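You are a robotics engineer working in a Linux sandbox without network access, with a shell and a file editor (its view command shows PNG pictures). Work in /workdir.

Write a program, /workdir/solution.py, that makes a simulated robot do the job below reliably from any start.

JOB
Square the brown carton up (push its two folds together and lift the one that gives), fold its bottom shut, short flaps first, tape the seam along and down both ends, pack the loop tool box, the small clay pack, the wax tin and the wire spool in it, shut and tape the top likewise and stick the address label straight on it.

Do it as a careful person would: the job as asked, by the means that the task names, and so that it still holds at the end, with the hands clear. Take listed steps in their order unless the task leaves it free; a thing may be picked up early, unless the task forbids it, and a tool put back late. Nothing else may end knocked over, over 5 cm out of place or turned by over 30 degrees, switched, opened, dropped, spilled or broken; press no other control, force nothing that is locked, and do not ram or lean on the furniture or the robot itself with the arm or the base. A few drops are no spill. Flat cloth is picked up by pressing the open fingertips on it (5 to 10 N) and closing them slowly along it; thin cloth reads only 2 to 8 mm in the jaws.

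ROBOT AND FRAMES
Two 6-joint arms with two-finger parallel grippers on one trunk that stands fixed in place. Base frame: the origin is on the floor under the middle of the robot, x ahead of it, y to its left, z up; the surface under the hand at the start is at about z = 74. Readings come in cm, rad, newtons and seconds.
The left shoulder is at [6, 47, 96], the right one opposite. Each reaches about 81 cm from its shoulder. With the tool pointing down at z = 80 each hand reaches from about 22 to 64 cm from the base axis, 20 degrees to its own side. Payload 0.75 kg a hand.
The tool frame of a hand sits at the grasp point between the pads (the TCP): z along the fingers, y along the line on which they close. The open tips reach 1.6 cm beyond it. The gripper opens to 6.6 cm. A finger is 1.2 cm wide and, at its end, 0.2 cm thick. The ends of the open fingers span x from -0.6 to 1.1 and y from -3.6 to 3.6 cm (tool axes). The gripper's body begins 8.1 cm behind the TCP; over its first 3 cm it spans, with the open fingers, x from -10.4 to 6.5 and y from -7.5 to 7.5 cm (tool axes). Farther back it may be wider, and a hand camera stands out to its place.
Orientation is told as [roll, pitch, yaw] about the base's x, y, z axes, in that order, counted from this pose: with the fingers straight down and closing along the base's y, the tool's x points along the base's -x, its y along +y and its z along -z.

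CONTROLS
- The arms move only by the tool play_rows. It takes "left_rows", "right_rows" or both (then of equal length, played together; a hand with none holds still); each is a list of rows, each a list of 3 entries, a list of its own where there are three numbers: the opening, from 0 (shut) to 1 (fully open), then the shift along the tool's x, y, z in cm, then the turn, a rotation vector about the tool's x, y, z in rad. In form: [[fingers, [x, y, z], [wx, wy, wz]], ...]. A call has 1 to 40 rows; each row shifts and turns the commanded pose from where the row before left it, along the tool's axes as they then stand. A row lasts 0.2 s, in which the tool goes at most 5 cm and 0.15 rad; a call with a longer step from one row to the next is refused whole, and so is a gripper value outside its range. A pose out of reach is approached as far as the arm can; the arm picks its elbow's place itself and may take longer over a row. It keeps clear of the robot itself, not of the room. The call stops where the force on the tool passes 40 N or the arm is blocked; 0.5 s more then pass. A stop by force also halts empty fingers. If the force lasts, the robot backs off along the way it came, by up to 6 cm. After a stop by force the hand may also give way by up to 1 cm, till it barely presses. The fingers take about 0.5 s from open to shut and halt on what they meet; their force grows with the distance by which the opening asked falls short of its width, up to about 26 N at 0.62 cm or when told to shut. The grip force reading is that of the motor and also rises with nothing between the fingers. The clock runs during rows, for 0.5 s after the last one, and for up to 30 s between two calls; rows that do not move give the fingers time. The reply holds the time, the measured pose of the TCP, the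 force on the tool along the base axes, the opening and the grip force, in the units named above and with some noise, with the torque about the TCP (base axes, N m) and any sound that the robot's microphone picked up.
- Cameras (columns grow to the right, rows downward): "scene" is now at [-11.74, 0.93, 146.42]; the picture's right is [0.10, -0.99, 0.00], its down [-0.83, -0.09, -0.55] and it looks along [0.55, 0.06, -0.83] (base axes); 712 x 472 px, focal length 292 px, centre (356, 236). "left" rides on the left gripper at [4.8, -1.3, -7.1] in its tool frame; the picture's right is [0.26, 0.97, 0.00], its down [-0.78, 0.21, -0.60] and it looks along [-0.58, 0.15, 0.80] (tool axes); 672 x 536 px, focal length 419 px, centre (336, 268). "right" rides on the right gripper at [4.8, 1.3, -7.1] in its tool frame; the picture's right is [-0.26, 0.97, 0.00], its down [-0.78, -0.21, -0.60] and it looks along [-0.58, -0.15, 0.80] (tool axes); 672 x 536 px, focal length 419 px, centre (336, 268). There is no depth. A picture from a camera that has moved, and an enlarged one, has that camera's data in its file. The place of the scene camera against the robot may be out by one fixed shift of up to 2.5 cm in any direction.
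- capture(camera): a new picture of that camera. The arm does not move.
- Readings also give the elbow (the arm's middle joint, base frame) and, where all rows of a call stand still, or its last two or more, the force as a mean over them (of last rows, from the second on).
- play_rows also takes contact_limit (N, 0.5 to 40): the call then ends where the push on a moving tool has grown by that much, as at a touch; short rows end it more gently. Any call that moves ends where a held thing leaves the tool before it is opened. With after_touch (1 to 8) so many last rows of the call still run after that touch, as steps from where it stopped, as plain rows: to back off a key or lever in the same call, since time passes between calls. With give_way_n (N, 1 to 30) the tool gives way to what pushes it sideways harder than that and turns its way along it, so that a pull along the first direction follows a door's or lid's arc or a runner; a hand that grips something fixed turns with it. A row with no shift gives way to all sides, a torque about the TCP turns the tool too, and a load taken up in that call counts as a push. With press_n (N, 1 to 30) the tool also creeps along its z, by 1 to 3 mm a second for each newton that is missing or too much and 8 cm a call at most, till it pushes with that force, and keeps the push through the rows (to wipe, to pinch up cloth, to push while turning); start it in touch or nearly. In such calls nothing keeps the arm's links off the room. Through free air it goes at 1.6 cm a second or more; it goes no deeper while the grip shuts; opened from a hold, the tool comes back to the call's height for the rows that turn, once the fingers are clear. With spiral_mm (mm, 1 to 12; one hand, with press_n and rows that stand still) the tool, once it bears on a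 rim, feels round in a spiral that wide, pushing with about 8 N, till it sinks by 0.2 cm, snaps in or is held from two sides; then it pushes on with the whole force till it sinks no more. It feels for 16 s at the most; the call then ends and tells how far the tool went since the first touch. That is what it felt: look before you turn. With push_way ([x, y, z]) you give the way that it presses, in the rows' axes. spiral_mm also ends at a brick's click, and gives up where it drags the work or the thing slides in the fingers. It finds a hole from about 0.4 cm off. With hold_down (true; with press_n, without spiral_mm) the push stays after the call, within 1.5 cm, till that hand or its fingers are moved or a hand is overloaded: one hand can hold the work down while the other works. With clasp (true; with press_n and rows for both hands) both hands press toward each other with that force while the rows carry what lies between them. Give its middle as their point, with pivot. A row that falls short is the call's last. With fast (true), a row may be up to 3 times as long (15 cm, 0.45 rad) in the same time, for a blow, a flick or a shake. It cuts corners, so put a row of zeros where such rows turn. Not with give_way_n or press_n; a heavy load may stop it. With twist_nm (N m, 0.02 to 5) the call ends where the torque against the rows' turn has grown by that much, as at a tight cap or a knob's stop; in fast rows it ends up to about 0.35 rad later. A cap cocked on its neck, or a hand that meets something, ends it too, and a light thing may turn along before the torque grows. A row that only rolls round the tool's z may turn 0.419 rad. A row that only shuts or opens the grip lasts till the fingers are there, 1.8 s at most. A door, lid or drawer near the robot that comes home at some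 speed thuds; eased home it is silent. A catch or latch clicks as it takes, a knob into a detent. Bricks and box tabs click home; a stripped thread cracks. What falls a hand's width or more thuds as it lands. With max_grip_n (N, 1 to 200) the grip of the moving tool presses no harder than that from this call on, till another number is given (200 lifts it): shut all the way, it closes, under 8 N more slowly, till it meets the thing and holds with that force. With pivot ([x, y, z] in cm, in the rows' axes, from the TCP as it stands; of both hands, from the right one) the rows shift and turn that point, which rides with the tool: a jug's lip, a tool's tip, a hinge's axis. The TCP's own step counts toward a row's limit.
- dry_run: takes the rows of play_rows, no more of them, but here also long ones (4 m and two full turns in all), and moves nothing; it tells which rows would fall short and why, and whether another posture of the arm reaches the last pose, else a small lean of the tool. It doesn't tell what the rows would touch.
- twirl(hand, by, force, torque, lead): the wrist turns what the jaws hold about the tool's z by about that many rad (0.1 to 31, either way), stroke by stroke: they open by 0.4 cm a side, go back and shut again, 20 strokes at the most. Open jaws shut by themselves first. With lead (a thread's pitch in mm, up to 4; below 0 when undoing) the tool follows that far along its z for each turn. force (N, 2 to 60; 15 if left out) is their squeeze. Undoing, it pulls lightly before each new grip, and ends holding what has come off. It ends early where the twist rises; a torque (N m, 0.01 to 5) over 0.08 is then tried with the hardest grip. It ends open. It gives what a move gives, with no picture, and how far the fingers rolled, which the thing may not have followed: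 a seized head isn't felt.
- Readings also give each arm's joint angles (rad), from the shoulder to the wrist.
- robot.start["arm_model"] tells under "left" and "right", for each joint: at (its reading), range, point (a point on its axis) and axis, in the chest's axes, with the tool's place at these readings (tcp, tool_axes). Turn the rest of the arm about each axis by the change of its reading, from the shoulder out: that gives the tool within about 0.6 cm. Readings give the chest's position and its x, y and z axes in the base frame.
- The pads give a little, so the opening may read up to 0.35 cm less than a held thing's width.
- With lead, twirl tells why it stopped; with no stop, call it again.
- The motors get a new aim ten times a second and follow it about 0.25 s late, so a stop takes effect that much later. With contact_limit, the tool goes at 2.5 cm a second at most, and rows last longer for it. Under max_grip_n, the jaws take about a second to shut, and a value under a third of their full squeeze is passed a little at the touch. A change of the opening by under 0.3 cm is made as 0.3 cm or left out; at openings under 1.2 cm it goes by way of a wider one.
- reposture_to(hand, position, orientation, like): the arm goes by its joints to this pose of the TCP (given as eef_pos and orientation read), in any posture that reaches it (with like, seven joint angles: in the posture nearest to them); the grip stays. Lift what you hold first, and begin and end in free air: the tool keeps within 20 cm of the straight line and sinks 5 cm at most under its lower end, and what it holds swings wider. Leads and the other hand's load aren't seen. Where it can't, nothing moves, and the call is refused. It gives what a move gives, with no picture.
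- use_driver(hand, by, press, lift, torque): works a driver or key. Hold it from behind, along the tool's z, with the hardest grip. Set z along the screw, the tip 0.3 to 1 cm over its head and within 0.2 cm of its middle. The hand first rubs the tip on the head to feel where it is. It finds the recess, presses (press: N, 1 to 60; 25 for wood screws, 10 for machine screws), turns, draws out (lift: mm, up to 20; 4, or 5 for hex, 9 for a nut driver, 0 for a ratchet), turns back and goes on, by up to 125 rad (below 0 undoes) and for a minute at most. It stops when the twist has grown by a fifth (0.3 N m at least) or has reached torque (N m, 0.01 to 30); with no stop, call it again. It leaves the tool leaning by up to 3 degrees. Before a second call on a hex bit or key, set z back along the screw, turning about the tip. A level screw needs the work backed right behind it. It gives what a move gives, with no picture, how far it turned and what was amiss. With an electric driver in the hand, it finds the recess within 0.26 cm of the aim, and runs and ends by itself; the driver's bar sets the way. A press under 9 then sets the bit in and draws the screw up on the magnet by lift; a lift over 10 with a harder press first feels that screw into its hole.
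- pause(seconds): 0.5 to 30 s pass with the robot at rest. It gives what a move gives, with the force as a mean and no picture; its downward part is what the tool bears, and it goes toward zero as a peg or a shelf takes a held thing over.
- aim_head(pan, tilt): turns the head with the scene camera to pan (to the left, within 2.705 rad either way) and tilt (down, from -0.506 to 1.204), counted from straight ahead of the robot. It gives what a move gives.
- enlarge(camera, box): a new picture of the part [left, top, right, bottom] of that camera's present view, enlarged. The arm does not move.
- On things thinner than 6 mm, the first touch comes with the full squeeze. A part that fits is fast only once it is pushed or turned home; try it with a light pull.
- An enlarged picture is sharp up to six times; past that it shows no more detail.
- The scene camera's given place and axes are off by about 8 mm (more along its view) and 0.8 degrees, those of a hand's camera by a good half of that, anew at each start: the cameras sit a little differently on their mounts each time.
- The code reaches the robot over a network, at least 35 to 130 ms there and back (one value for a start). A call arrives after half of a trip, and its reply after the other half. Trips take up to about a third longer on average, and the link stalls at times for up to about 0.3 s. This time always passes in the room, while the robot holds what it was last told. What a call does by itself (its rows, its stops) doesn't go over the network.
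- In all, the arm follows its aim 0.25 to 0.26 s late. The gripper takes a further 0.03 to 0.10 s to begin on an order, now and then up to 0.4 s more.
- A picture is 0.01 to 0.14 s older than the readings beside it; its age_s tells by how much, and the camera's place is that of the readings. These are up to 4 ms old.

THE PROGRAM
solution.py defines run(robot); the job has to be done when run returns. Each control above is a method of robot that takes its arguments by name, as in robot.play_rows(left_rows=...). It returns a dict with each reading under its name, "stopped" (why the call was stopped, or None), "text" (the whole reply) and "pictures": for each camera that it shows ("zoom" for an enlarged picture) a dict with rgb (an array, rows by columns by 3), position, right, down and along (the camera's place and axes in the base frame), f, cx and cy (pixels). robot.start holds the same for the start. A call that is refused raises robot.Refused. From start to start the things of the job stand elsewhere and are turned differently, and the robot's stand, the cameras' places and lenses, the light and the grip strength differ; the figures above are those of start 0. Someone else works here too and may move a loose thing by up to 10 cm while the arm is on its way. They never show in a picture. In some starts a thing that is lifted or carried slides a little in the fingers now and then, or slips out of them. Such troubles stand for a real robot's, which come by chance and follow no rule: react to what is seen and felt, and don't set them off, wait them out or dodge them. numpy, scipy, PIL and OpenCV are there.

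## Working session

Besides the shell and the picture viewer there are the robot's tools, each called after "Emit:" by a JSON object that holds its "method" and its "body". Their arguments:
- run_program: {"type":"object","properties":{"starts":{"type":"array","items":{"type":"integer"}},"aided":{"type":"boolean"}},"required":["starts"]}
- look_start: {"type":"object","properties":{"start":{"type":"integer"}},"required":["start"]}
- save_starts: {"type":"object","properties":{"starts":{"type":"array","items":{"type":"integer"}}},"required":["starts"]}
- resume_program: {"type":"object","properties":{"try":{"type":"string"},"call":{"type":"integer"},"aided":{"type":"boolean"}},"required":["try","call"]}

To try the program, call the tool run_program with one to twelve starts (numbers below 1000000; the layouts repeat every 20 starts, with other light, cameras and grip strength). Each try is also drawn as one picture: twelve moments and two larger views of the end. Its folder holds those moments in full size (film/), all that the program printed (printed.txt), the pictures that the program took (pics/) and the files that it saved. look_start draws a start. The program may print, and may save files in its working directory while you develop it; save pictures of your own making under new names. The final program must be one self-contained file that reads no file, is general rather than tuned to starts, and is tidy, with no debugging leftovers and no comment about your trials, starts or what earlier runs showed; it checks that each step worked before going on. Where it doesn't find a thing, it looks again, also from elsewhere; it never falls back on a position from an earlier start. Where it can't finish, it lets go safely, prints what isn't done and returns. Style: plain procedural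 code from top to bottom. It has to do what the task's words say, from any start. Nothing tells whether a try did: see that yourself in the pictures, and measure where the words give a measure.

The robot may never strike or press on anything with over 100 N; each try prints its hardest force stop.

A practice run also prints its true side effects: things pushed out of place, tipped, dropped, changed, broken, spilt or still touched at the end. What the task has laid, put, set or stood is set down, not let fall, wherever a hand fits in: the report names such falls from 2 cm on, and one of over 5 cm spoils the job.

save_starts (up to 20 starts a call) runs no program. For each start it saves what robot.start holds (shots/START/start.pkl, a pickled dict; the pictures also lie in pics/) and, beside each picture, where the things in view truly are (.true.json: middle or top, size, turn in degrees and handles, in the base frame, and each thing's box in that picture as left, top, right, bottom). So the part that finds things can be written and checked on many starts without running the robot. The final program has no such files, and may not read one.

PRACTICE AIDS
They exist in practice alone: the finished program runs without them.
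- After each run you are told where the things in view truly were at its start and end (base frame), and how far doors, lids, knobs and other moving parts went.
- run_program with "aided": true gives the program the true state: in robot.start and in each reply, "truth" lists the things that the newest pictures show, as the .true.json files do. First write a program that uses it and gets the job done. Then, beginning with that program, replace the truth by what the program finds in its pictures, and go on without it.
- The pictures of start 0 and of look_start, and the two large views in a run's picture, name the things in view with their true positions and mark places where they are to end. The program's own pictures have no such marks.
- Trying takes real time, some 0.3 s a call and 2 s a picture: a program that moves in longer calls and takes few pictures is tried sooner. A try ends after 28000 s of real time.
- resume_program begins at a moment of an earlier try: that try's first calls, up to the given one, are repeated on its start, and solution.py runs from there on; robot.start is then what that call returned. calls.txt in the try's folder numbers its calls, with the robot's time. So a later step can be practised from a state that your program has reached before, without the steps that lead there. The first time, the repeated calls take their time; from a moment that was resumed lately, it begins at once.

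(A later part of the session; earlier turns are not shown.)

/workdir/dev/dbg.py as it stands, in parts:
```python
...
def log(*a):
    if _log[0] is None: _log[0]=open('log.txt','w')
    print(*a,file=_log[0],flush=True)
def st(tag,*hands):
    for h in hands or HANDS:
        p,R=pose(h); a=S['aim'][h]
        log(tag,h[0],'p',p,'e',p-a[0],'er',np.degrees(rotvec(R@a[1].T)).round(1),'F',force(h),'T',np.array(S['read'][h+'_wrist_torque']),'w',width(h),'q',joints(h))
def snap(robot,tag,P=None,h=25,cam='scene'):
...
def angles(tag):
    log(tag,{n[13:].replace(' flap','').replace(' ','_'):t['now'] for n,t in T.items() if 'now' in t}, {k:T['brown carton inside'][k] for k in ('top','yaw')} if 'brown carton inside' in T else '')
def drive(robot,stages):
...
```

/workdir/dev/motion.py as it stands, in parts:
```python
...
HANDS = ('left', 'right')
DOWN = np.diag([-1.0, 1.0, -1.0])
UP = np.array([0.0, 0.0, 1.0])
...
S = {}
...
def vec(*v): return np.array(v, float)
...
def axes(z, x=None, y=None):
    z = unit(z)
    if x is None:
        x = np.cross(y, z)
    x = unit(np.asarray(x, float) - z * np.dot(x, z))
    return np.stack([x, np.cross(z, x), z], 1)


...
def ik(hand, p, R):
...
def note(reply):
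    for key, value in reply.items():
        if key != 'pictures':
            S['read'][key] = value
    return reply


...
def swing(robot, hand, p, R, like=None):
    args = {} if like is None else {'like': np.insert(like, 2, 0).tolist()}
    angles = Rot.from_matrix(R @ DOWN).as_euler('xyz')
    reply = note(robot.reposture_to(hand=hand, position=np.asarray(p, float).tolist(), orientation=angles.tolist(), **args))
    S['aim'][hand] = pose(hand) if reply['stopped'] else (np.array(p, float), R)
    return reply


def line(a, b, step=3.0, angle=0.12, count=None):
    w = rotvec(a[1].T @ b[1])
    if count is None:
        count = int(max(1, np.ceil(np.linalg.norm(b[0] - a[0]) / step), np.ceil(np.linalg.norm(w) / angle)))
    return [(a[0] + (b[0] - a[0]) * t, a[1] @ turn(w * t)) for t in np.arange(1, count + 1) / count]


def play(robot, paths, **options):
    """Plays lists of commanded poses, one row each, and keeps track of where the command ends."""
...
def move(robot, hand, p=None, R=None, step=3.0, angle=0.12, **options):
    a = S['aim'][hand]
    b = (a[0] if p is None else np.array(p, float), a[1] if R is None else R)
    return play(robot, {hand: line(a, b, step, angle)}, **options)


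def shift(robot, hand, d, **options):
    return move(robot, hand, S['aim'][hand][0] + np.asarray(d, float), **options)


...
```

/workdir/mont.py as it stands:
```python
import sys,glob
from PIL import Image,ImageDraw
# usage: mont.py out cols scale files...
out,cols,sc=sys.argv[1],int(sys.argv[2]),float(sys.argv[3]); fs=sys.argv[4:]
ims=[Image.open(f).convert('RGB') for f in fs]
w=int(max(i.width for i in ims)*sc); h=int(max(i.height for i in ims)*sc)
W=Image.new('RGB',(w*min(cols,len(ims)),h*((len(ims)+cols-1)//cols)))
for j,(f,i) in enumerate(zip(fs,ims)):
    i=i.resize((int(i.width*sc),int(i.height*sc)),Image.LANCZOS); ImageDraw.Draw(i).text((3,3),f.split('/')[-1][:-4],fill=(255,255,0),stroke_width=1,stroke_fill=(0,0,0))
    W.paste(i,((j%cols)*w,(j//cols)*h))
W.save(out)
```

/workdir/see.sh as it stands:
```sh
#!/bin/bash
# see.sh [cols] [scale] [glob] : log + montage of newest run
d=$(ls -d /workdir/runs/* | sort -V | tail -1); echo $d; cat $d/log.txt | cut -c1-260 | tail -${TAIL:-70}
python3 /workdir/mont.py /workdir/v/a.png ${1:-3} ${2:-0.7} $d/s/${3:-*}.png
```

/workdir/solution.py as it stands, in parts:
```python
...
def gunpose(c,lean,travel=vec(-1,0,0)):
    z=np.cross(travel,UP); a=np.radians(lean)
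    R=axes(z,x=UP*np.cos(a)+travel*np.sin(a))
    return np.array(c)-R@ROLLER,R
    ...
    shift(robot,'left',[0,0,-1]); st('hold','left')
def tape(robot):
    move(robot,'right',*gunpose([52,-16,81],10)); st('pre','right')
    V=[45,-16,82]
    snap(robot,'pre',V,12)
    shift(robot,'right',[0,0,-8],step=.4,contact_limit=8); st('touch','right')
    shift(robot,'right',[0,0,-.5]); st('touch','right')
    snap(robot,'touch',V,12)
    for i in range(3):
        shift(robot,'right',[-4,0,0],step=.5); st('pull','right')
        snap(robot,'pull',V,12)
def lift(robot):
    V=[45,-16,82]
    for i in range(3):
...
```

Emit:
{"method": "run_program", "body": {"starts": [0]}}

```text
start 0: the program ran to its end; ended at 46 s after 38 calls; force stops 0; side effects: kit gun is still touched; picture: runs/010_start0/film.png
truly, at the start (base frame, cm): loop tool box middle [46.4, 32.8, 75.2], turned 85.0 degrees; brown carton inside top [46.0, -1.6, 81.8], turned -110.0 degrees; small clay pack middle [29.3, 13.8, 75.6], turned 82.0 degrees; wax tin middle [46.7, 15.9, 75.3], turned -165.0 degrees; wire spool middle [64.1, 35.3, 75.7], turned 173.0 degrees; address label middle [60.9, 23.7, 81.5], turned -104.0 degrees; lid middle [46.0, 52.5, 84.6], turned -90.0 degrees; shellac tub middle [46.0, 52.5, 79.4], turned -90.0 degrees; brown carton back bottom flap middle [36.8, -14.3, 75.1], turned to 0.0 degrees (shut 90.0, open 0.0); label feeder middle [63.5, 23.1, 77.7], turned -104.0 degrees; brown carton front bottom flap middle [41.8, -0.2, 74.2], turned to 0.0 degrees (shut 90.0, open 0.0); brown carton back wall middle [45.0, -17.2, 75.1], turned to 178.0 degrees (shut 90.0, open 0.0); brown carton left bottom flap middle [43.4, 3.0, 74.8], turned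 to 0.0 degrees (shut 90.0, open 0.0); brown carton left wall middle [51.1, 0.3, 74.8], turned to 2.0 degrees (shut 90.0, open 0.0); brown carton back top flap middle [53.1, -20.1, 75.1], turned to 0.0 degrees (shut 90.0, open 0.0); brown carton front top flap middle [58.1, -5.9, 74.2], turned to 0.0 degrees (shut 90.0, open 0.0)
truly, at the end (base frame, cm): brown carton middle [50.2, -3.4, 74.2], turned -110.0 degrees; loop tool box middle [46.4, 32.8, 75.2], turned 85.0 degrees; brown carton inside top [46.2, -2.0, 81.8], turned -110.0 degrees; small clay pack middle [29.3, 13.8, 75.6], turned 82.0 degrees; wax tin middle [46.7, 15.9, 75.3], turned -165.0 degrees; wire spool middle [64.1, 35.3, 75.7], turned 173.0 degrees; address label middle [60.9, 23.7, 81.5], turned -104.0 degrees; brown carton left wall middle [51.4, -0.1, 74.8], turned to 2.0 degrees (shut 90.0, open 0.0); brown carton left bottom flap middle [43.6, 2.7, 74.8], turned to 0.0 degrees (shut 90.0, open 0.0); brown carton front bottom flap middle [42.0, -0.5, 74.2], turned to 0.0 degrees (shut 90.0, open 0.0); red tape gun middle [42.8, -16.7, 96.2], turned -73.0 degrees; brown carton left top flap middle [59.1, -2.9, 74.8], turned to 0.0 degrees (shut 90.0, open 0.0); brown carton front top flap middle [58.3, -6.3, 74.2], turned to 0.0 degrees (shut 90.0, open 0.0); brown carton back wall middle [45.1, -17.5, 75.1], turned to 178.0 degrees (shut 90.0, open 0.0); brown carton back bottom flap middle [36.9, -14.6, 75.1], turned to 0.5 degrees (shut 90.0, open 0.0); brown carton back top flap middle [53.2, -20.4, 75.1], turned to 0.2 degrees (shut 90.0, open 0.0)
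truly, parts that move: brown carton back bottom flap turns from 90 (shut) to 0 (open) degrees: 0 at the start, 0 to 0.5 on the way, 0.5 at the end; brown carton front bottom flap turns from 90 (shut) to 0 (open) degrees: 0 at the start, 0 to 0 on the way, 0 at the end; brown carton back wall turns from 90 (shut) to 0 (open) degrees: 178 at the start, 178 to 178 on the way, 178 at the end; brown carton left bottom flap turns from 90 (shut) to 0 (open) degrees: 0 at the start, 0 to 0 on the way, 0 at the end; brown carton left wall turns from 90 (shut) to 0 (open) degrees: 2 at the start, 2 to 2 on the way, 2 at the end; brown carton back top flap turns from 90 (shut) to 0 (open) degrees: 0 at the start, 0 to 0.2 on the way, 0.2 at the end; brown carton front top flap turns from 90 (shut) to 0 (open) degrees: 0 at the start, 0 to 0 on the way, 0 at the end; brown carton left top flap turns from 90 (shut) to 0 (open) degrees: 0 at the start, 0 to 0 on the way, 0 at the end
```

```bash
cd /workdir; ./see.sh 4 0.65
```

```text
/workdir/runs/010_start0
== park 0 0.0
== done park call 3
== pick 3 4.7
down r p [ 45.16 -40.24  76.15] e [-0.11 -0.02 -0.05] er [-0.2  0.2  0.1] F [1.2 0.2 3. ] T [0.01 0.08 0.07] w 6.61 q [ 0.17  0.52  1.92  0.    0.69 -0.02]
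shut r p [ 45.11 -40.19  76.04] e [-0.16  0.03 -0.16] er [-0.2  0.3  0.3] F [ 2.1 -0.3  9.1] T [ 0.    0.27 -0.02] w 2.18 q [ 0.17  0.53  1.92  0.    0.69 -0.02]
[ 45.68 -40.25  78.96] [array([ 0.1 ,  0.52,  1.8 ,  0.18,  0.92, -0.18]), array([ 0.1 ,  0.52,  1.8 , -2.96, -0.92,  2.96])]
[ 46.39 -40.33  81.61] [array([ 0.03,  0.55,  1.66,  0.3 ,  1.17, -0.25]), array([ 0.03,  0.55,  1.66, -2.85, -1.17,  2.89])]
[ 47.37 -40.47  84.1 ] [array([-0.02,  0.61,  1.51,  0.39,  1.4 , -0.25]), array([-0.02,  0.61,  1.51, -2.75, -1.4 ,  2.89])]
[ 48.58 -40.65  86.4 ] [array([-0.07,  0.69,  1.35,  0.49,  1.61, -0.2 ]), array([-0.07,  0.69,  1.35, -2.65, -1.61,  2.94])]
[ 49.99 -40.87  88.24] [array([-0.11,  0.78,  1.18,  0.6 ,  1.78, -0.11]), array([-0.11,  0.78,  1.18, -2.54, -1.78,  3.03])]
[ 51.55 -41.12  89.86] [array([-0.15,  0.88,  1.03,  0.74,  1.92,  0.03])]
[ 53.23 -41.38  91.24] [array([-0.18,  0.97,  0.88,  0.89,  2.02,  0.2 ])]
[ 54.98 -41.65  93.73] [array([-0.21,  1.04,  0.75,  1.07,  2.08,  0.41])]
[ 56.78 -41.93  96.32] [array([-0.23,  1.08,  0.65,  1.25,  2.08,  0.64])]
[ 57.11 -42.19  98.11] [array([-0.25,  0.98,  0.83,  1.32,  2.  ,  0.63])]
[ 56.93 -42.42  99.67] [array([-0.28,  0.88,  1.02,  1.38,  1.92,  0.57])]
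[ 56.7  -42.63 101.2 ] [array([-0.3 ,  0.79,  1.19,  1.45,  1.84,  0.52])]
  [13] STOP stopped in row 11 (right hand): the arm was blocked; the commanded pose is now the measured one
hang r p [ 48.48 -19.27 105.19] e [ 0.07  0.03 -1.97] er [-1.2  0.4  1.1] F [ 8.6  1.1 -6.4] T [0.   0.09 0.15] w 2.18 q [0.18 0.42 1.68 1.64 1.42 0.86]
== done pick call 17
== hold 17 20.6
  [20] STOP stopped in row 8 (left hand): the force on the tool changed by as much as was asked; the commanded pose now lies on the row's line, as far along as th
hold l p [48.07  1.3  76.99] e [0.07 0.3  0.  ] er [0.5 0.9 0.6] F [ 2.6 -2.9  1.7] T [-0.13 -0.06  0.08] w 0.0 q [0.7  0.99 1.03 0.53 0.85 0.41]
hold l p [48.03  1.32 76.99] e [0.03 0.32 1.  ] er [0.5 1.  0.5] F [-2.8  3.   3.4] T [-0.01 -0.11  0.06] w 0.0 q [0.7  0.99 1.03 0.53 0.85 0.41]
== done hold call 21
== tape 21 29.1
pre r p [ 51.94 -15.33  97.53] e [-0.47 -0.03 -2.63] er [-2.1  1.6  1.2] F [-6.9 -3.4 -1.8] T [0.04 0.11 0.14] w 2.18 q [0.25 0.68 1.51 1.67 1.37 0.8 ]
  [24] STOP stopped in row 15 (right hand): the force on the tool changed by as much as was asked; the commanded pose now lies on the row's line, as far along as 
touch r p [ 52.19 -15.34  93.9 ] e [-0.22 -0.04  0.  ] er [-0.8  1.3  0.7] F [ 0.3 -0.3  1.1] T [0.03 0.12 0.06] w 2.18 q [0.25 0.76 1.51 1.71 1.38 0.7 ]
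touch r p [ 52.18 -15.34  93.9 ] e [-0.23 -0.04  0.5 ] er [-0.8  1.3  0.7] F [ 1.4 -0.4  3.1] T [-0.23  0.22  0.03] w 2.18 q [0.25 0.76 1.51 1.71 1.38 0.7 ]
pull r p [ 48.81 -15.48  93.9 ] e [ 0.4  -0.18  0.5 ] er [-0.4  1.1  0.2] F [6.8 1.4 4.4] T [-0.29  0.09 -0.02] w 2.18 q [0.26 0.68 1.69 1.75 1.39 0.6 ]
pull r p [ 44.81 -15.54  93.9 ] e [ 0.4  -0.24  0.5 ] er [-0.6  1.1  0.3] F [6.4 1.4 3.8] T [-0.28  0.15 -0.02] w 2.18 q [0.29 0.59 1.87 1.79 1.39 0.5 ]
pull r p [ 40.71 -15.37  93.88] e [ 0.3  -0.07  0.48] er [-0.6  1.3  0.4] F [6.4 2.  3.1] T [-0.05  0.16 -0.02] w 2.18 q [0.32 0.52 2.03 1.83 1.39 0.41]
== done tape call 32
== lift 32 41.4
lift r p [ 40.33 -15.45  94.97] e [-0.08 -0.15 -0.93] er [-1.8  2.4  0.9] F [ 4.5  1.2 -8.1] T [0.19 0.07 0.04] w 2.18 q [0.32 0.48 2.04 1.8  1.37 0.47]
lift r p [ 40.23 -15.45  97.09] e [-0.18 -0.15 -1.31] er [-2.  3.  1.] F [ 0.4  0.1 -8.5] T [0.17 0.11 0.04] w 2.18 q [0.32 0.41 2.04 1.79 1.35 0.54]
lift r p [ 40.32 -15.42  99.4 ] e [-0.09 -0.12 -1.5 ] er [-2.1  3.1  0.9] F [ 0.1 -1.2 -8.3] T [0.17 0.1  0.08] w 2.18 q [0.32 0.36 2.03 1.77 1.34 0.61]
== done lift call 38
```

View /workdir/v/a.png

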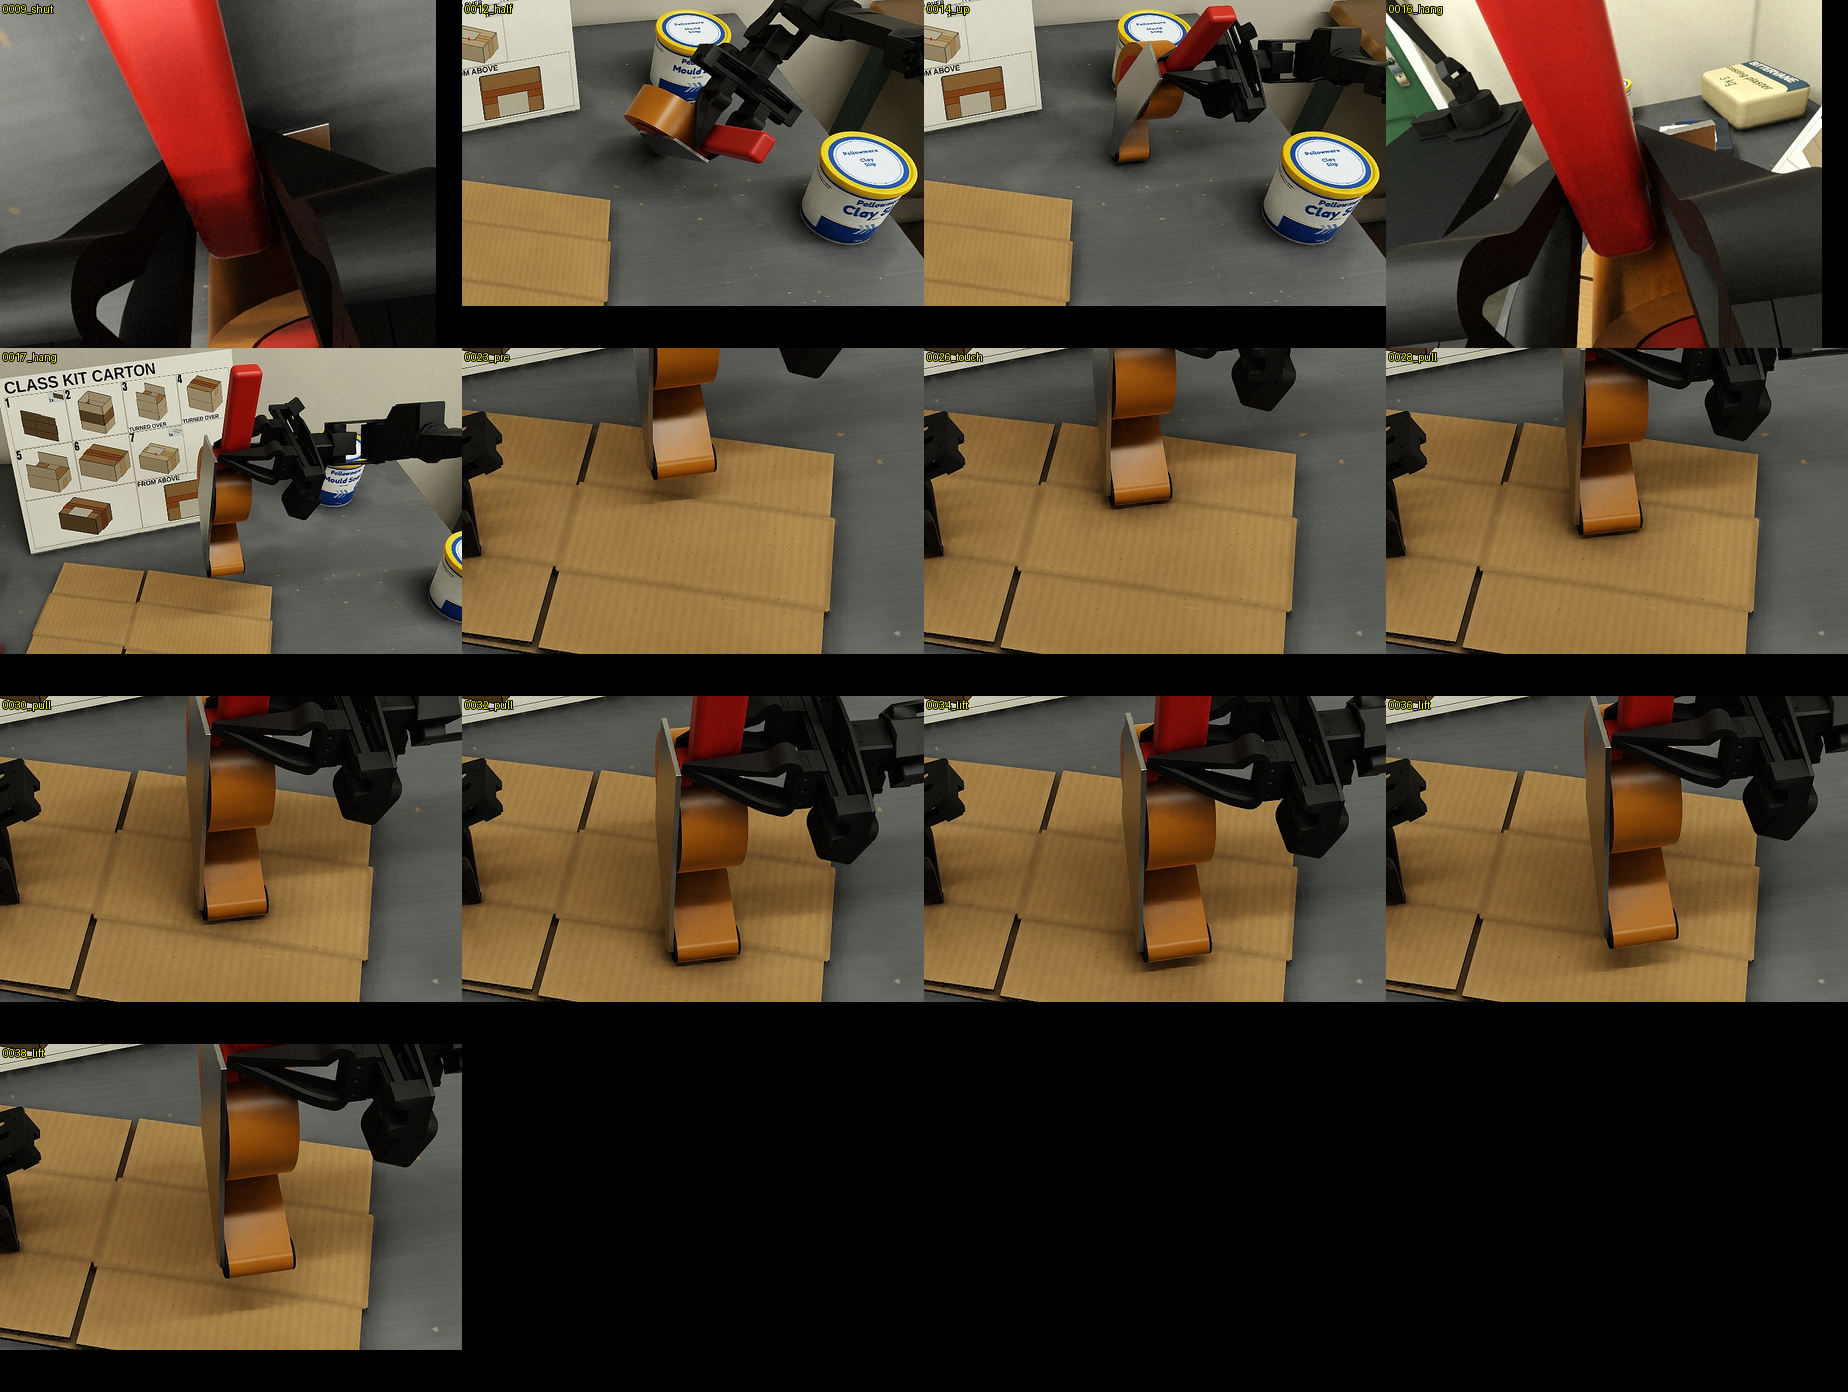

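```bash
cd /workdir; echo "010_start0 hold" > resume.txt; python3 - <<'EOF'
s=open('solution.py').read()
a=s.index("def tape(")
s=s[:a]+'''def tape(robot):
    for lean in (10,-25,45):
        move(robot,'right',*gunpose([53,-16,84],lean))
        shift(robot,'right',[0,0,-10],step=.4,contact_limit=8)
        shift(robot,'right',[0,0,-1.5]); st('touch','right')
        snap(robot,'touch',[53,-16,77],6)
        shift(robot,'right',[-6,0,0],step=.5); st('pull','right')
        snap(robot,'pull',[47,-16,77],6)
        shift(robot,'right',[0,0,6],step=.5); st('lift','right')
        snap(robot,'lift',[50,-16,78],9)
def run(robot): drive(robot,[park,pick,hold,tape])
'''
open('solution.py','w').write(s)
EOF
```

```text
(no output)
```

Emit:
{"method": "resume_program", "body": {"try": "010_start0", "call": 21}}

```text
start 0: the program ran to its end; ended at 67 s after 24 calls; force stops 0; side effects: kit gun is still touched; picture: runs/011_start0/film.png
truly, at the start (base frame, cm): loop tool box middle [46.4, 32.8, 75.2], turned 85.0 degrees; brown carton inside top [46.0, -1.6, 81.8], turned -110.0 degrees; small clay pack middle [29.3, 13.8, 75.6], turned 82.0 degrees; wax tin middle [46.7, 15.9, 75.3], turned -165.0 degrees; wire spool middle [64.1, 35.3, 75.7], turned 173.0 degrees; address label middle [60.9, 23.7, 81.5], turned -104.0 degrees; lid middle [46.0, 52.5, 84.6], turned -90.0 degrees; shellac tub middle [46.0, 52.5, 79.4], turned -90.0 degrees; brown carton back bottom flap middle [36.8, -14.3, 75.1], turned to 0.0 degrees (shut 90.0, open 0.0); label feeder middle [63.5, 23.1, 77.7], turned -104.0 degrees; brown carton front bottom flap middle [41.8, -0.2, 74.2], turned to 0.0 degrees (shut 90.0, open 0.0); brown carton back wall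 middle [45.0, -17.2, 75.1], turned to 178.0 degrees (shut 90.0, open 0.0); brown carton left bottom flap middle [43.4, 3.0, 74.8], turned to 0.0 degrees (shut 90.0, open 0.0); brown carton left wall middle [51.1, 0.3, 74.8], turned to 2.0 degrees (shut 90.0, open 0.0); brown carton back top flap middle [53.1, -20.1, 75.1], turned to 0.0 degrees (shut 90.0, open 0.0); brown carton front top flap middle [58.1, -5.9, 74.2], turned to 0.0 degrees (shut 90.0, open 0.0)
truly, at the end (base frame, cm): brown carton middle [50.2, -3.4, 74.2], turned -110.0 degrees; loop tool box middle [46.4, 32.8, 75.2], turned 85.0 degrees; brown carton inside top [46.2, -2.0, 81.8], turned -110.0 degrees; small clay pack middle [29.3, 13.8, 75.6], turned 82.0 degrees; wax tin middle [46.7, 15.9, 75.3], turned -165.0 degrees; wire spool middle [64.1, 35.3, 75.7], turned 173.0 degrees; address label middle [60.9, 23.7, 81.5], turned -104.0 degrees; brown carton left wall middle [51.3, -0.1, 74.8], turned to 2.0 degrees (shut 90.0, open 0.0); brown carton left bottom flap middle [43.6, 2.7, 74.8], turned to 0.0 degrees (shut 90.0, open 0.0); brown carton front bottom flap middle [42.0, -0.5, 74.2], turned to 0.0 degrees (shut 90.0, open 0.0); red tape gun middle [41.4, -16.5, 93.4], turned 3.0 degrees; brown carton left top flap middle [59.1, -2.9, 74.8], turned to 0.0 degrees (shut 90.0, open 0.0); brown carton front top flap middle [58.3, -6.3, 74.2], turned to 0.0 degrees (shut 90.0, open 0.0); brown carton back wall middle [45.1, -17.5, 75.1], turned to 178.0 degrees (shut 90.0, open 0.0); brown carton back bottom flap middle [37.0, -14.6, 75.1], turned to 0.0 degrees (shut 90.0, open 0.0); brown carton back top flap middle [53.2, -20.4, 75.1], turned to 0.5 degrees (shut 90.0, open 0.0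)
truly, parts that move: brown carton back bottom flap turns from 90 (shut) to 0 (open) degrees: 0 at the start, 0 to 0 on the way, 0 at the end; brown carton front bottom flap turns from 90 (shut) to 0 (open) degrees: 0 at the start, 0 to 0 on the way, 0 at the end; brown carton back wall turns from 90 (shut) to 0 (open) degrees: 178 at the start, 178 to 178 on the way, 178 at the end; brown carton left bottom flap turns from 90 (shut) to 0 (open) degrees: 0 at the start, 0 to 0 on the way, 0 at the end; brown carton left wall turns from 90 (shut) to 0 (open) degrees: 2 at the start, 2 to 2 on the way, 2 at the end; brown carton back top flap turns from 90 (shut) to 0 (open) degrees: 0 at the start, 0 to 0.5 on the way, 0.5 at the end; brown carton front top flap turns from 90 (shut) to 0 (open) degrees: 0 at the start, 0 to 0 on the way, 0 at the end; brown carton left top flap turns from 90 (shut) to 0 (open) degrees: 0 at the start, 0 to 0 on the way, 0 at the end
```

```bash
cd /workdir; ./see.sh 3 0.7
```

```text
/workdir/runs/011_start0
== tape 21 29.1
  [23] STOP stopped in row 22 (right hand): the force on the tool changed by as much as was asked; the commanded pose now lies on the row's line, as far along as 
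touch r p [ 53.28 -15.26  93.87] e [-0.13  0.04  1.48] er [-0.6  1.3  0.6] F [-1.2 -0.1  5.9] T [-0.44  0.45 -0.09] w 2.18 q [0.24 0.79 1.46 1.71 1.38 0.73]
pull r p [ 48.03 -15.57  93.89] e [ 0.62 -0.27  1.5 ] er [ 0.3  0.5 -0.1] F [5.9 1.2 9.3] T [-0.48  0.27 -0.04] w 2.18 q [0.27 0.67 1.73 1.77 1.4  0.56]
lift r p [ 47.32 -15.38  96.63] e [-0.09 -0.08 -1.76] er [-1.9  3.1  0.9] F [ 4.   0.9 -8.7] T [0.18 0.1  0.03] w 2.18 q [0.27 0.58 1.75 1.73 1.36 0.68]
  [31] STOP stopped in row 10 (right hand): the force on the tool changed by as much as was asked; the commanded pose now lies on the row's line, as far along as 
touch r p [ 64.15 -14.91  94.32] e [-0.18  0.39  0.66] er [-2.   1.1  1.1] F [-14.1  -2.5  -1.1] T [-0.1  -0.08 -0.12] w 2.18 q [0.2  1.23 0.52 1.57 1.38 1.85]
  [34] STOP stopped in row 6 (right hand): the arm was blocked; the commanded pose is now the measured one
pull r p [ 61.95 -15.32  87.54] e [0. 0. 0.] er [0. 0. 0.] F [-10.9  -1.6   0.4] T [0.14 0.09 0.01] w 2.18 q [0.21 1.22 0.78 1.62 1.38 1.72]
lift r p [ 61.97 -15.32  90.51] e [ 0.02  0.   -3.03] er [-0.5  2.1  0.1] F [13.2  3.2 -9.3] T [ 0.16 -0.11  0.03] w 2.18 q [0.21 1.15 0.81 1.6  1.38 1.8 ]
  [39] STOP stopped in row 23 (right hand): the force on the tool changed by as much as was asked; the commanded pose now lies on the row's line, as far along as 
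touch r p [ 42.61 -15.35  91.5 ] e [ 0.27 -0.05  1.13] er [ 0.7 -2.4 -0.3] F [-5.2 -1.8  7.8] T [-0.35 -0.51 -0.07] w 2.18 q [ 0.31  0.63  1.96  1.85  1.42 -0.29]
pull r p [ 37.16 -15.23  90.61] e [0.82 0.07 0.24] er [ 0.4 -2.7 -0.4] F [5.1 1.3 0.9] T [-0.18 -0.75  0.04] w 2.3 q [ 0.36  0.57  2.16  1.92  1.44 -0.45]
lift r p [ 36.69 -15.31  95.13] e [ 0.35 -0.01 -1.24] er [-0.5  2.1 -0.2] F [ 4.2  0.7 -8.9] T [0.21 0.18 0.  ] w 2.18 q [ 0.37  0.41  2.19  1.89  1.38 -0.24]
== done tape call 45
```

View /workdir/v/a.png

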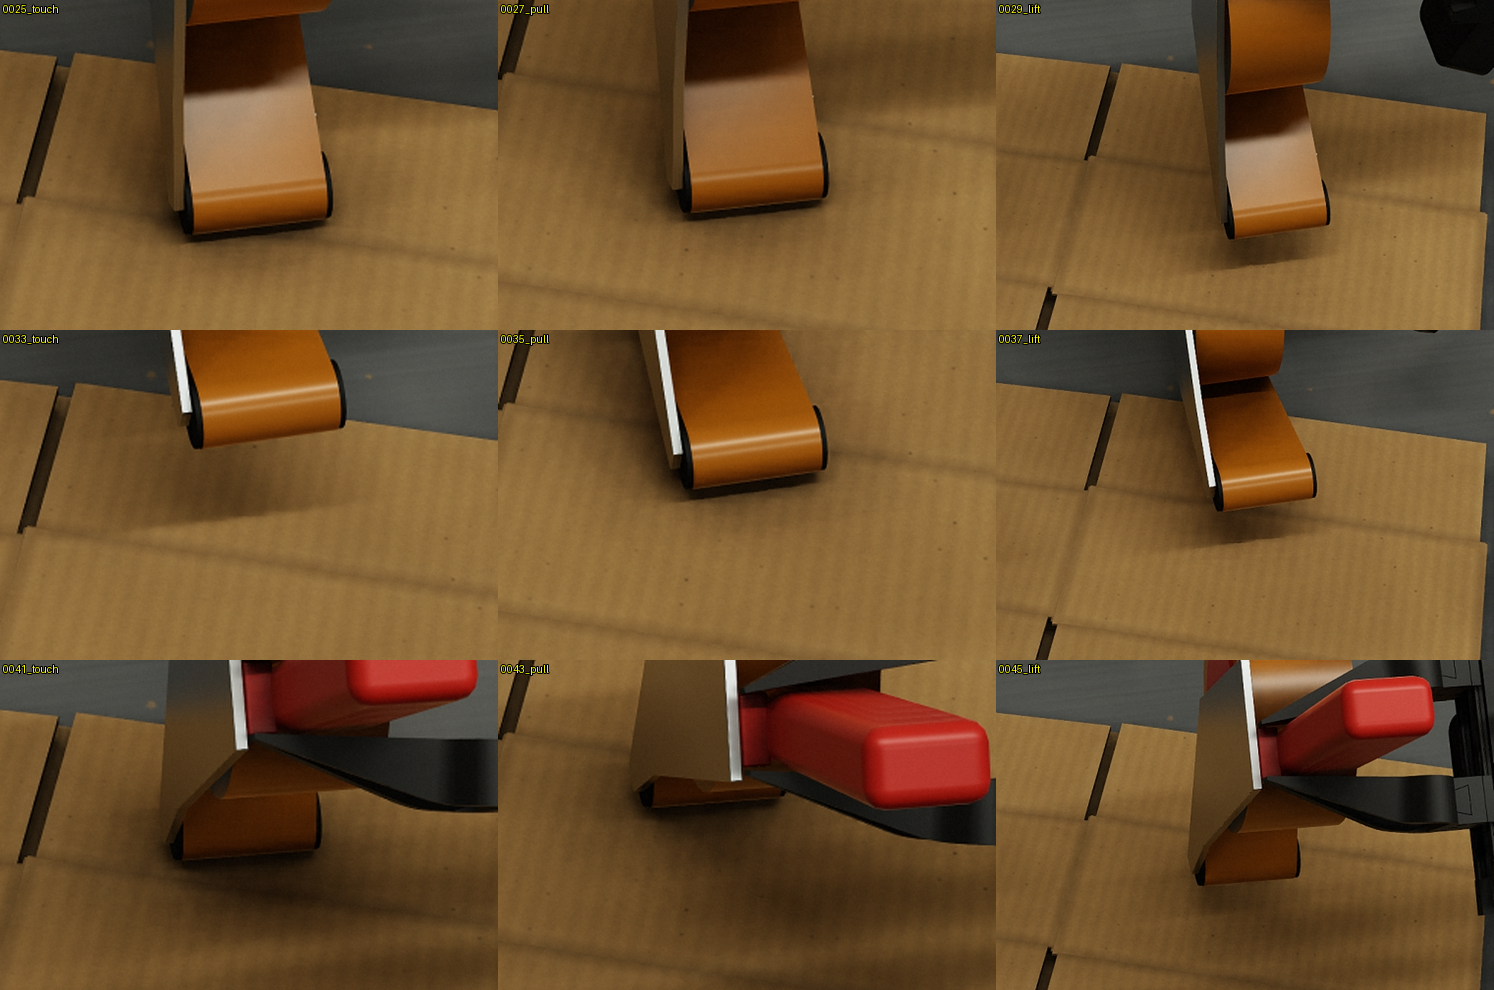

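```bash
cd /workdir; cp solution.py dev/exp_gun1.py; cat > solution.py <<'EOF'
import sys; sys.path.insert(0,'/workdir/dev')
from dbg import *
def park(robot):
    swing(robot,'right',[30,-40,100],DOWN); swing(robot,'left',[35,30,100],DOWN)
    note(robot.aim_head(pan=-0.1,tilt=0.85))
V=[44,-8,80]
def square(robot):
    a=np.radians(-110); e=vec(np.cos(a),np.sin(a),0); n=np.cross(UP,e); c=vec(50,-3,74)
    RL=axes(e*np.sin(.7)-UP*np.cos(.7),y=n); RR=axes(-e*np.sin(.5)-UP*np.cos(.5),y=-n)
    tipL=c-13*e; tipR=c+28*e
    PL=tipL-RL@vec(.25,0,1.6); PR=tipR-RR@vec(.25,0,1.6)
    log(RL,RR,ik('left',PL,RL),ik('right',PR,RR))
    S['grip']={'left':.7,'right':.7}
    play(robot,{'left':line(S['aim']['left'],(PL+[0,0,5],RL)),'right':line(S['aim']['right'],(PR+[0,0,5],RR))})
    for h in HANDS:
        shift(robot,h,[0,0,-8],step=.4,contact_limit=8); st('table',h)
        shift(robot,h,[0,0,.5])
    snap(robot,'down',V,20)
    shift(robot,'left',e*2.2,step=.5); st('l','left')
    shift(robot,'right',-e*6,step=.3,contact_limit=10); st('r')
    snap(robot,'push',V,20); angles('push')
    p0=S['aim']['right'][0]-e*.5
    for d in (10,20,35,50,70,90,105):
        t=np.radians(d)
        move(robot,'right',p0+15*(np.cos(t)-1)*e+UP*15*np.sin(t)*(1 if d<15 else .6)-e*(0 if d<15 else 1),step=.7); st(d)
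        snap(robot,f'a{d}',V,20); angles(d)
def back(robot):
    a=np.radians(-110); e=vec(np.cos(a),np.sin(a),0)
    shift(robot,'right',e*14,step=.7)
    snap(robot,'back',V,20); angles('back')
    note(robot.pause(seconds=10))
    snap(robot,'back',V,20); angles('back')
def run(robot): drive(robot,[park,square,back])
EOF
```

```text
(no output)
```

Emit:
{"method": "run_program", "body": {"starts": [0], "aided": true}}

```text
start 0: the program ran to its end; ended at 48 s after 31 calls; force stops 0; side effects: none; picture: runs/012_start0/film.png
truly, at the start (base frame, cm): loop tool box middle [46.4, 32.8, 75.2], turned 85.0 degrees; brown carton inside top [46.0, -1.6, 81.8], turned -110.0 degrees; small clay pack middle [29.3, 13.8, 75.6], turned 82.0 degrees; wax tin middle [46.7, 15.9, 75.3], turned -165.0 degrees; wire spool middle [64.1, 35.3, 75.7], turned 173.0 degrees; address label middle [60.9, 23.7, 81.5], turned -104.0 degrees; lid middle [46.0, 52.5, 84.6], turned -90.0 degrees; shellac tub middle [46.0, 52.5, 79.4], turned -90.0 degrees; brown carton back bottom flap middle [36.8, -14.3, 75.1], turned to 0.0 degrees (shut 90.0, open 0.0); label feeder middle [63.5, 23.1, 77.7], turned -104.0 degrees; brown carton front bottom flap middle [41.8, -0.2, 74.2], turned to 0.0 degrees (shut 90.0, open 0.0); brown carton back wall middle [45.0, -17.2, 75.1], turned to 178.0 degrees (shut 90.0, open 0.0); brown carton left bottom flap middle [43.4, 3.0, 74.8], turned to 0.0 degrees (shut 90.0, open 0.0); brown carton left wall middle [51.1, 0.3, 74.8], turned to 2.0 degrees (shut 90.0, open 0.0); brown carton back top flap middle [53.1, -20.1, 75.1], turned to 0.0 degrees (shut 90.0, open 0.0); brown carton front top flap middle [58.1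, -5.9, 74.2], turned to 0.0 degrees (shut 90.0, open 0.0)
truly, at the end (base frame, cm): brown carton middle [50.4, -0.1, 74.2], turned -108.0 degrees; loop tool box middle [46.4, 32.8, 75.2], turned 85.0 degrees; brown carton inside top [46.4, 1.2, 81.8], turned -108.0 degrees; small clay pack middle [29.3, 13.8, 75.6], turned 82.0 degrees; wax tin middle [46.7, 15.9, 75.3], turned -165.0 degrees; wire spool middle [64.1, 35.3, 75.7], turned 173.0 degrees; address label middle [60.9, 23.7, 81.5], turned -104.0 degrees; brown carton left wall middle [51.5, 3.3, 74.8], turned to 2.0 degrees (shut 90.0, open 0.0); brown carton back wall middle [45.8, -14.3, 75.1], turned to 178.0 degrees (shut 90.0, open 0.0); brown carton left bottom flap middle [43.7, 5.8, 74.8], turned to 0.0 degrees (shut 90.0, open 0.0); brown carton left top flap middle [59.3, 0.7, 74.8], turned to 0.0 degrees (shut 90.0, open 0.0); brown carton right bottom flap middle [36.9, -15.1, 74.4], turned to -0.0 degrees (shut 90.0, open 0.0); brown carton back bottom flap middle [37.6, -11.7, 75.1], turned to 0.0 degrees (shut 90.0, open 0.0); brown carton front bottom flap middle [42.2, 2.6, 74.2], turned to -0.0 degrees (shut 90.0, open 0.0); brown carton front top flap middle [58.6, -2.7, 74.2], turned to 0.0 degrees (shut 90.0, open 0.0); brown carton back top flap middle [54.0, -17.0, 75.1], turned to 0.0 degrees (shut 90.0, open 0.0)
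truly, parts that move: brown carton back bottom flap turns from 90 (shut) to 0 (open) degrees: 0 at the start, 0 to 0 on the way, 0 at the end; brown carton front bottom flap turns from 90 (shut) to 0 (open) degrees: 0 at the start, 0 to 0 on the way, -0 at the end; brown carton back wall turns from 90 (shut) to 0 (open) degrees: 178 at the start, 178 to 178 on the way, 178 at the end; brown carton left bottom flap turns from 90 (shut) to 0 (open) degrees: 0 at the start, 0 to 0 on the way, 0 at the end; brown carton left wall turns from 90 (shut) to 0 (open) degrees: 2 at the start, 2 to 2 on the way, 2 at the end; brown carton back top flap turns from 90 (shut) to 0 (open) degrees: 0 at the start, 0 to 0 on the way, 0 at the end; brown carton front top flap turns from 90 (shut) to 0 (open) degrees: 0 at the start, 0 to 0 on the way, 0 at the end; brown carton left top flap turns from 90 (shut) to 0 (open) degrees: 0 at the start, 0 to 0 on the way, 0 at the end
```

```bash
cd /workdir; ./see.sh 4 0.6
```

```text
/workdir/runs/012_start0
== park 0 0.0
== done park call 3
== square 3 4.1
[[ 0.26  0.94 -0.22]
 [ 0.72 -0.34 -0.61]
 [-0.64  0.   -0.76]] [[-0.3  -0.94  0.16]
 [-0.82  0.34  0.45]
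 [-0.48  0.   -0.88]] [] [array([ 0.26,  0.47,  2.22,  1.24,  0.43, -2.11]), array([ 0.26,  0.47,  2.22, -1.91, -0.43,  1.04])]
  [5] STOP stopped in row 4 (left hand): the force on the tool changed by as much as was asked; the commanded pose now lies on the row's line, as far along as th
table l p [54.21 10.24 79.37] e [-0.52  0.24  0.  ] er [1.2 2.3 1.2] F [ 2.1 -1.4  3.1] T [ 0.35 -0.32  0.52] w 4.59 q [ 0.44  1.14  0.72  0.72  1.31 -1.65]
  [7] STOP stopped in row 14 (right hand): the force on the tool changed by as much as was asked; the commanded pose now lies on the row's line, as far along as 
table r p [ 39.73 -29.85  75.85] e [-0.51 -0.02  0.  ] er [-0.3  0.6 -0.1] F [-1.3  0.6  4.9] T [-0.05 -0.22 -0.02] w 4.59 q [ 0.26  0.45  2.23  1.2   0.43 -2.06]
l l p [53.56  8.27 80.05] e [-0.42  0.33  0.18] er [0.7 1.6 0.4] F [-11.7   5.7   1.1] T [ 0.02 -0.01 -0.05] w 4.59 q [ 0.47  1.14  0.69  0.72  1.31 -1.62]
r l p [53.6   8.2  80.07] e [-0.38  0.26  0.2 ] er [0.6 1.5 0.3] F [-8.7  5.   0.9] T [-0.01  0.05 -0.03] w 4.59 q [ 0.47  1.15  0.68  0.72  1.31 -1.62]
r r p [ 41.6  -24.5   76.59] e [-0.69 -0.31  0.24] er [-0.2  0.5 -0.1] F [-3.9 -2.   3.3] T [0.04 0.09 0.03] w 4.59 q [ 0.4   0.49  2.1   1.07  0.41 -1.79]
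push {'left_wall': 2.0, 'left_top': 0.0, 'left_bottom': 0.0, 'right_bottom': -0.0, 'back_wall': 178.0, 'front_top': 0.0, 'front_bottom': -0.0, 'back_bottom': 0.0, 'back_top': 0.0} {'top': [46.2, 0.9, 82.1], 'yaw': -107.0}
10 l p [53.61  8.19 80.07] e [-0.37  0.25  0.2 ] er [0.6 1.4 0.4] F [-6.9  4.2  1.1] T [ 0.01  0.   -0.04] w 4.59 q [ 0.47  1.15  0.68  0.72  1.31 -1.62]
10 r p [ 41.42 -24.16  77.63] e [-1.12 -0.66 -1.32] er [-1.1  2.  -0.2] F [ 0.  -0.5 -4.2] T [-0.04 -0.1  -0.07] w 4.59 q [ 0.41  0.46  2.08  0.92  0.45 -1.61]
10 {'left_wall': 2.0, 'left_top': 0.0, 'left_bottom': 0.0, 'right_bottom': -0.0, 'back_wall': 178.0, 'front_top': 0.0, 'front_bottom': -0.0, 'back_bottom': 0.0, 'back_top': 0.0} {'top': [46.4, 1.2, 81.8], 'yaw': -108.0}
20 l p [53.61  8.18 80.06] e [-0.37  0.24  0.19] er [0.6 1.4 0.4] F [-7.1  3.4  1.5] T [-0.05 -0.02 -0.03] w 4.59 q [ 0.47  1.15  0.68  0.72  1.31 -1.62]
20 r p [ 42.09 -22.5   78.59] e [-1.02 -0.57 -0.84] er [-0.9  1.5 -0.2] F [-1.7 -1.5 -0.9] T [-0.03 -0.16 -0.07] w 4.59 q [ 0.44  0.46  2.03  0.86  0.45 -1.52]
20 {'left_wall': 2.0, 'back_wall': 178.0, 'right_bottom': -0.0, 'left_top': 0.0, 'left_bottom': 0.0, 'back_bottom': 0.0, 'front_top': 0.0, 'front_bottom': -0.0, 'back_top': 0.0} {'top': [46.4, 1.2, 81.8], 'yaw': -108.0}
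35 l p [53.61  8.17 80.06] e [-0.37  0.23  0.19] er [0.6 1.4 0.4] F [-6.3  3.3  1.1] T [-0.01  0.02 -0.02] w 4.59 q [ 0.47  1.15  0.68  0.72  1.31 -1.62]
35 r p [ 42.68 -20.95  80.03] e [-1.05 -0.72 -1.48] er [-1.3  2.2 -0.2] F [-0.4 -0.6 -4.4] T [ 0.06 -0.12 -0.05] w 4.59 q [ 0.47  0.45  1.97  0.74  0.5  -1.36]
35 {'left_wall': 2.0, 'back_wall': 178.0, 'right_bottom': -0.0, 'left_top': 0.0, 'left_bottom': 0.0, 'back_bottom': 0.0, 'back_top': 0.0, 'front_top': 0.0, 'front_bottom': -0.0} {'top': [46.4, 1.2, 81.8], 'yaw': -108.0}
50 l p [53.61  8.16 80.05] e [-0.37  0.22  0.18] er [0.6 1.4 0.3] F [-4.8  2.9  0.4] T [-0.05  0.01 -0.03] w 4.59 q [ 0.47  1.15  0.68  0.72  1.31 -1.62]
50 r p [ 43.69 -18.32  82.05] e [-0.94 -0.58 -1.19] er [-1.2  1.8 -0.1] F [-2.2 -1.4 -3.1] T [ 0.04 -0.14 -0.07] w 4.59 q [ 0.52  0.45  1.88  0.63  0.55 -1.19]
50 {'left_wall': 2.0, 'back_wall': 178.0, 'left_top': 0.0, 'left_bottom': 0.0, 'right_bottom': -0.0, 'back_bottom': 0.0, 'back_top': 0.0, 'front_top': 0.0, 'front_bottom': -0.0} {'top': [46.4, 1.2, 81.8], 'yaw': -108.0}
70 l p [53.62  8.14 80.03] e [-0.36  0.2   0.16] er [0.6 1.4 0.3] F [-5.2  2.4  1.1] T [0.01 0.04 0.  ] w 4.59 q [ 0.47  1.15  0.68  0.72  1.31 -1.62]
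70 r p [ 45.57 -14.01  84.75] e [-0.61 -0.51 -0.06] er [-0.5  0.4 -0.1] F [-4.6 -2.4  0.6] T [ 0.06 -0.1  -0.07] w 4.59 q [ 0.58  0.48  1.71  0.51  0.61 -1.01]
70 {'left_wall': 2.0, 'back_wall': 178.0, 'left_top': 0.0, 'left_bottom': 0.0, 'back_bottom': 0.0, 'back_top': 0.0, 'front_top': 0.0, 'front_bottom': -0.0, 'right_bottom': -0.0} {'top': [46.4, 1.2, 81.8], 'yaw': -108.0}
90 l p [53.62  8.14 80.01] e [-0.36  0.2   0.14] er [0.6 1.4 0.3] F [-4.6  2.1  0.7] T [-0.02  0.05 -0.06] w 4.59 q [ 0.47  1.15  0.68  0.72  1.31 -1.62]
90 r p [47.36 -9.03 85.22] e [-0.57 -0.35 -0.13] er [-0.5  0.5 -0. ] F [-7.2 -4.6  0.1] T [ 0.11 -0.07 -0.06] w 4.59 q [ 0.65  0.6   1.48  0.41  0.69 -0.84]
90 {'left_wall': 2.0, 'left_top': 0.0, 'left_bottom': 0.0, 'back_wall': 178.0, 'front_top': 0.0, 'front_bottom': -0.0, 'back_top': 0.0, 'back_bottom': 0.0, 'right_bottom': -0.0} {'top': [46.4, 1.2, 81.8], 'yaw': -108.0}
105 l p [53.62  8.13 79.99] e [-0.36  0.19  0.12] er [0.6 1.4 0.3] F [-3.3  2.1  0.5] T [-0.01  0.   -0.02] w 4.59 q [ 0.47  1.15  0.68  0.72  1.31 -1.62]
105 r p [48.84 -5.46 84.86] e [-0.42 -0.43 -0.18] er [-0.6  0.5 -0.1] F [-6.  -5.7  1.3] T [ 0.08 -0.04 -0.06] w 4.59 q [ 0.69  0.71  1.28  0.36  0.75 -0.74]
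105 {'left_wall': 2.0, 'left_top': 0.0, 'left_bottom': 0.0, 'front_top': 0.0, 'front_bottom': -0.0, 'back_wall': 178.0, 'back_top': 0.0, 'back_bottom': 0.0} {'top': [46.4, 1.2, 81.8], 'yaw': -108.0}
== done square call 27
== back 27 32.3
back {'left_wall': 2.0, 'back_wall': 178.0, 'left_top': 0.0, 'left_bottom': 0.0, 'right_bottom': -0.0, 'back_bottom': 0.0, 'front_top': 0.0, 'front_bottom': -0.0, 'back_top': 0.0} {'top': [46.4, 1.2, 81.8], 'yaw': -108.0}
back {'left_wall': 2.0, 'back_wall': 178.0, 'left_bottom': 0.0, 'left_top': 0.0, 'right_bottom': -0.0, 'back_bottom': 0.0, 'front_bottom': -0.0, 'front_top': 0.0, 'back_top': 0.0} {'top': [46.4, 1.2, 81.8], 'yaw': -108.0}
== done back call 31
```

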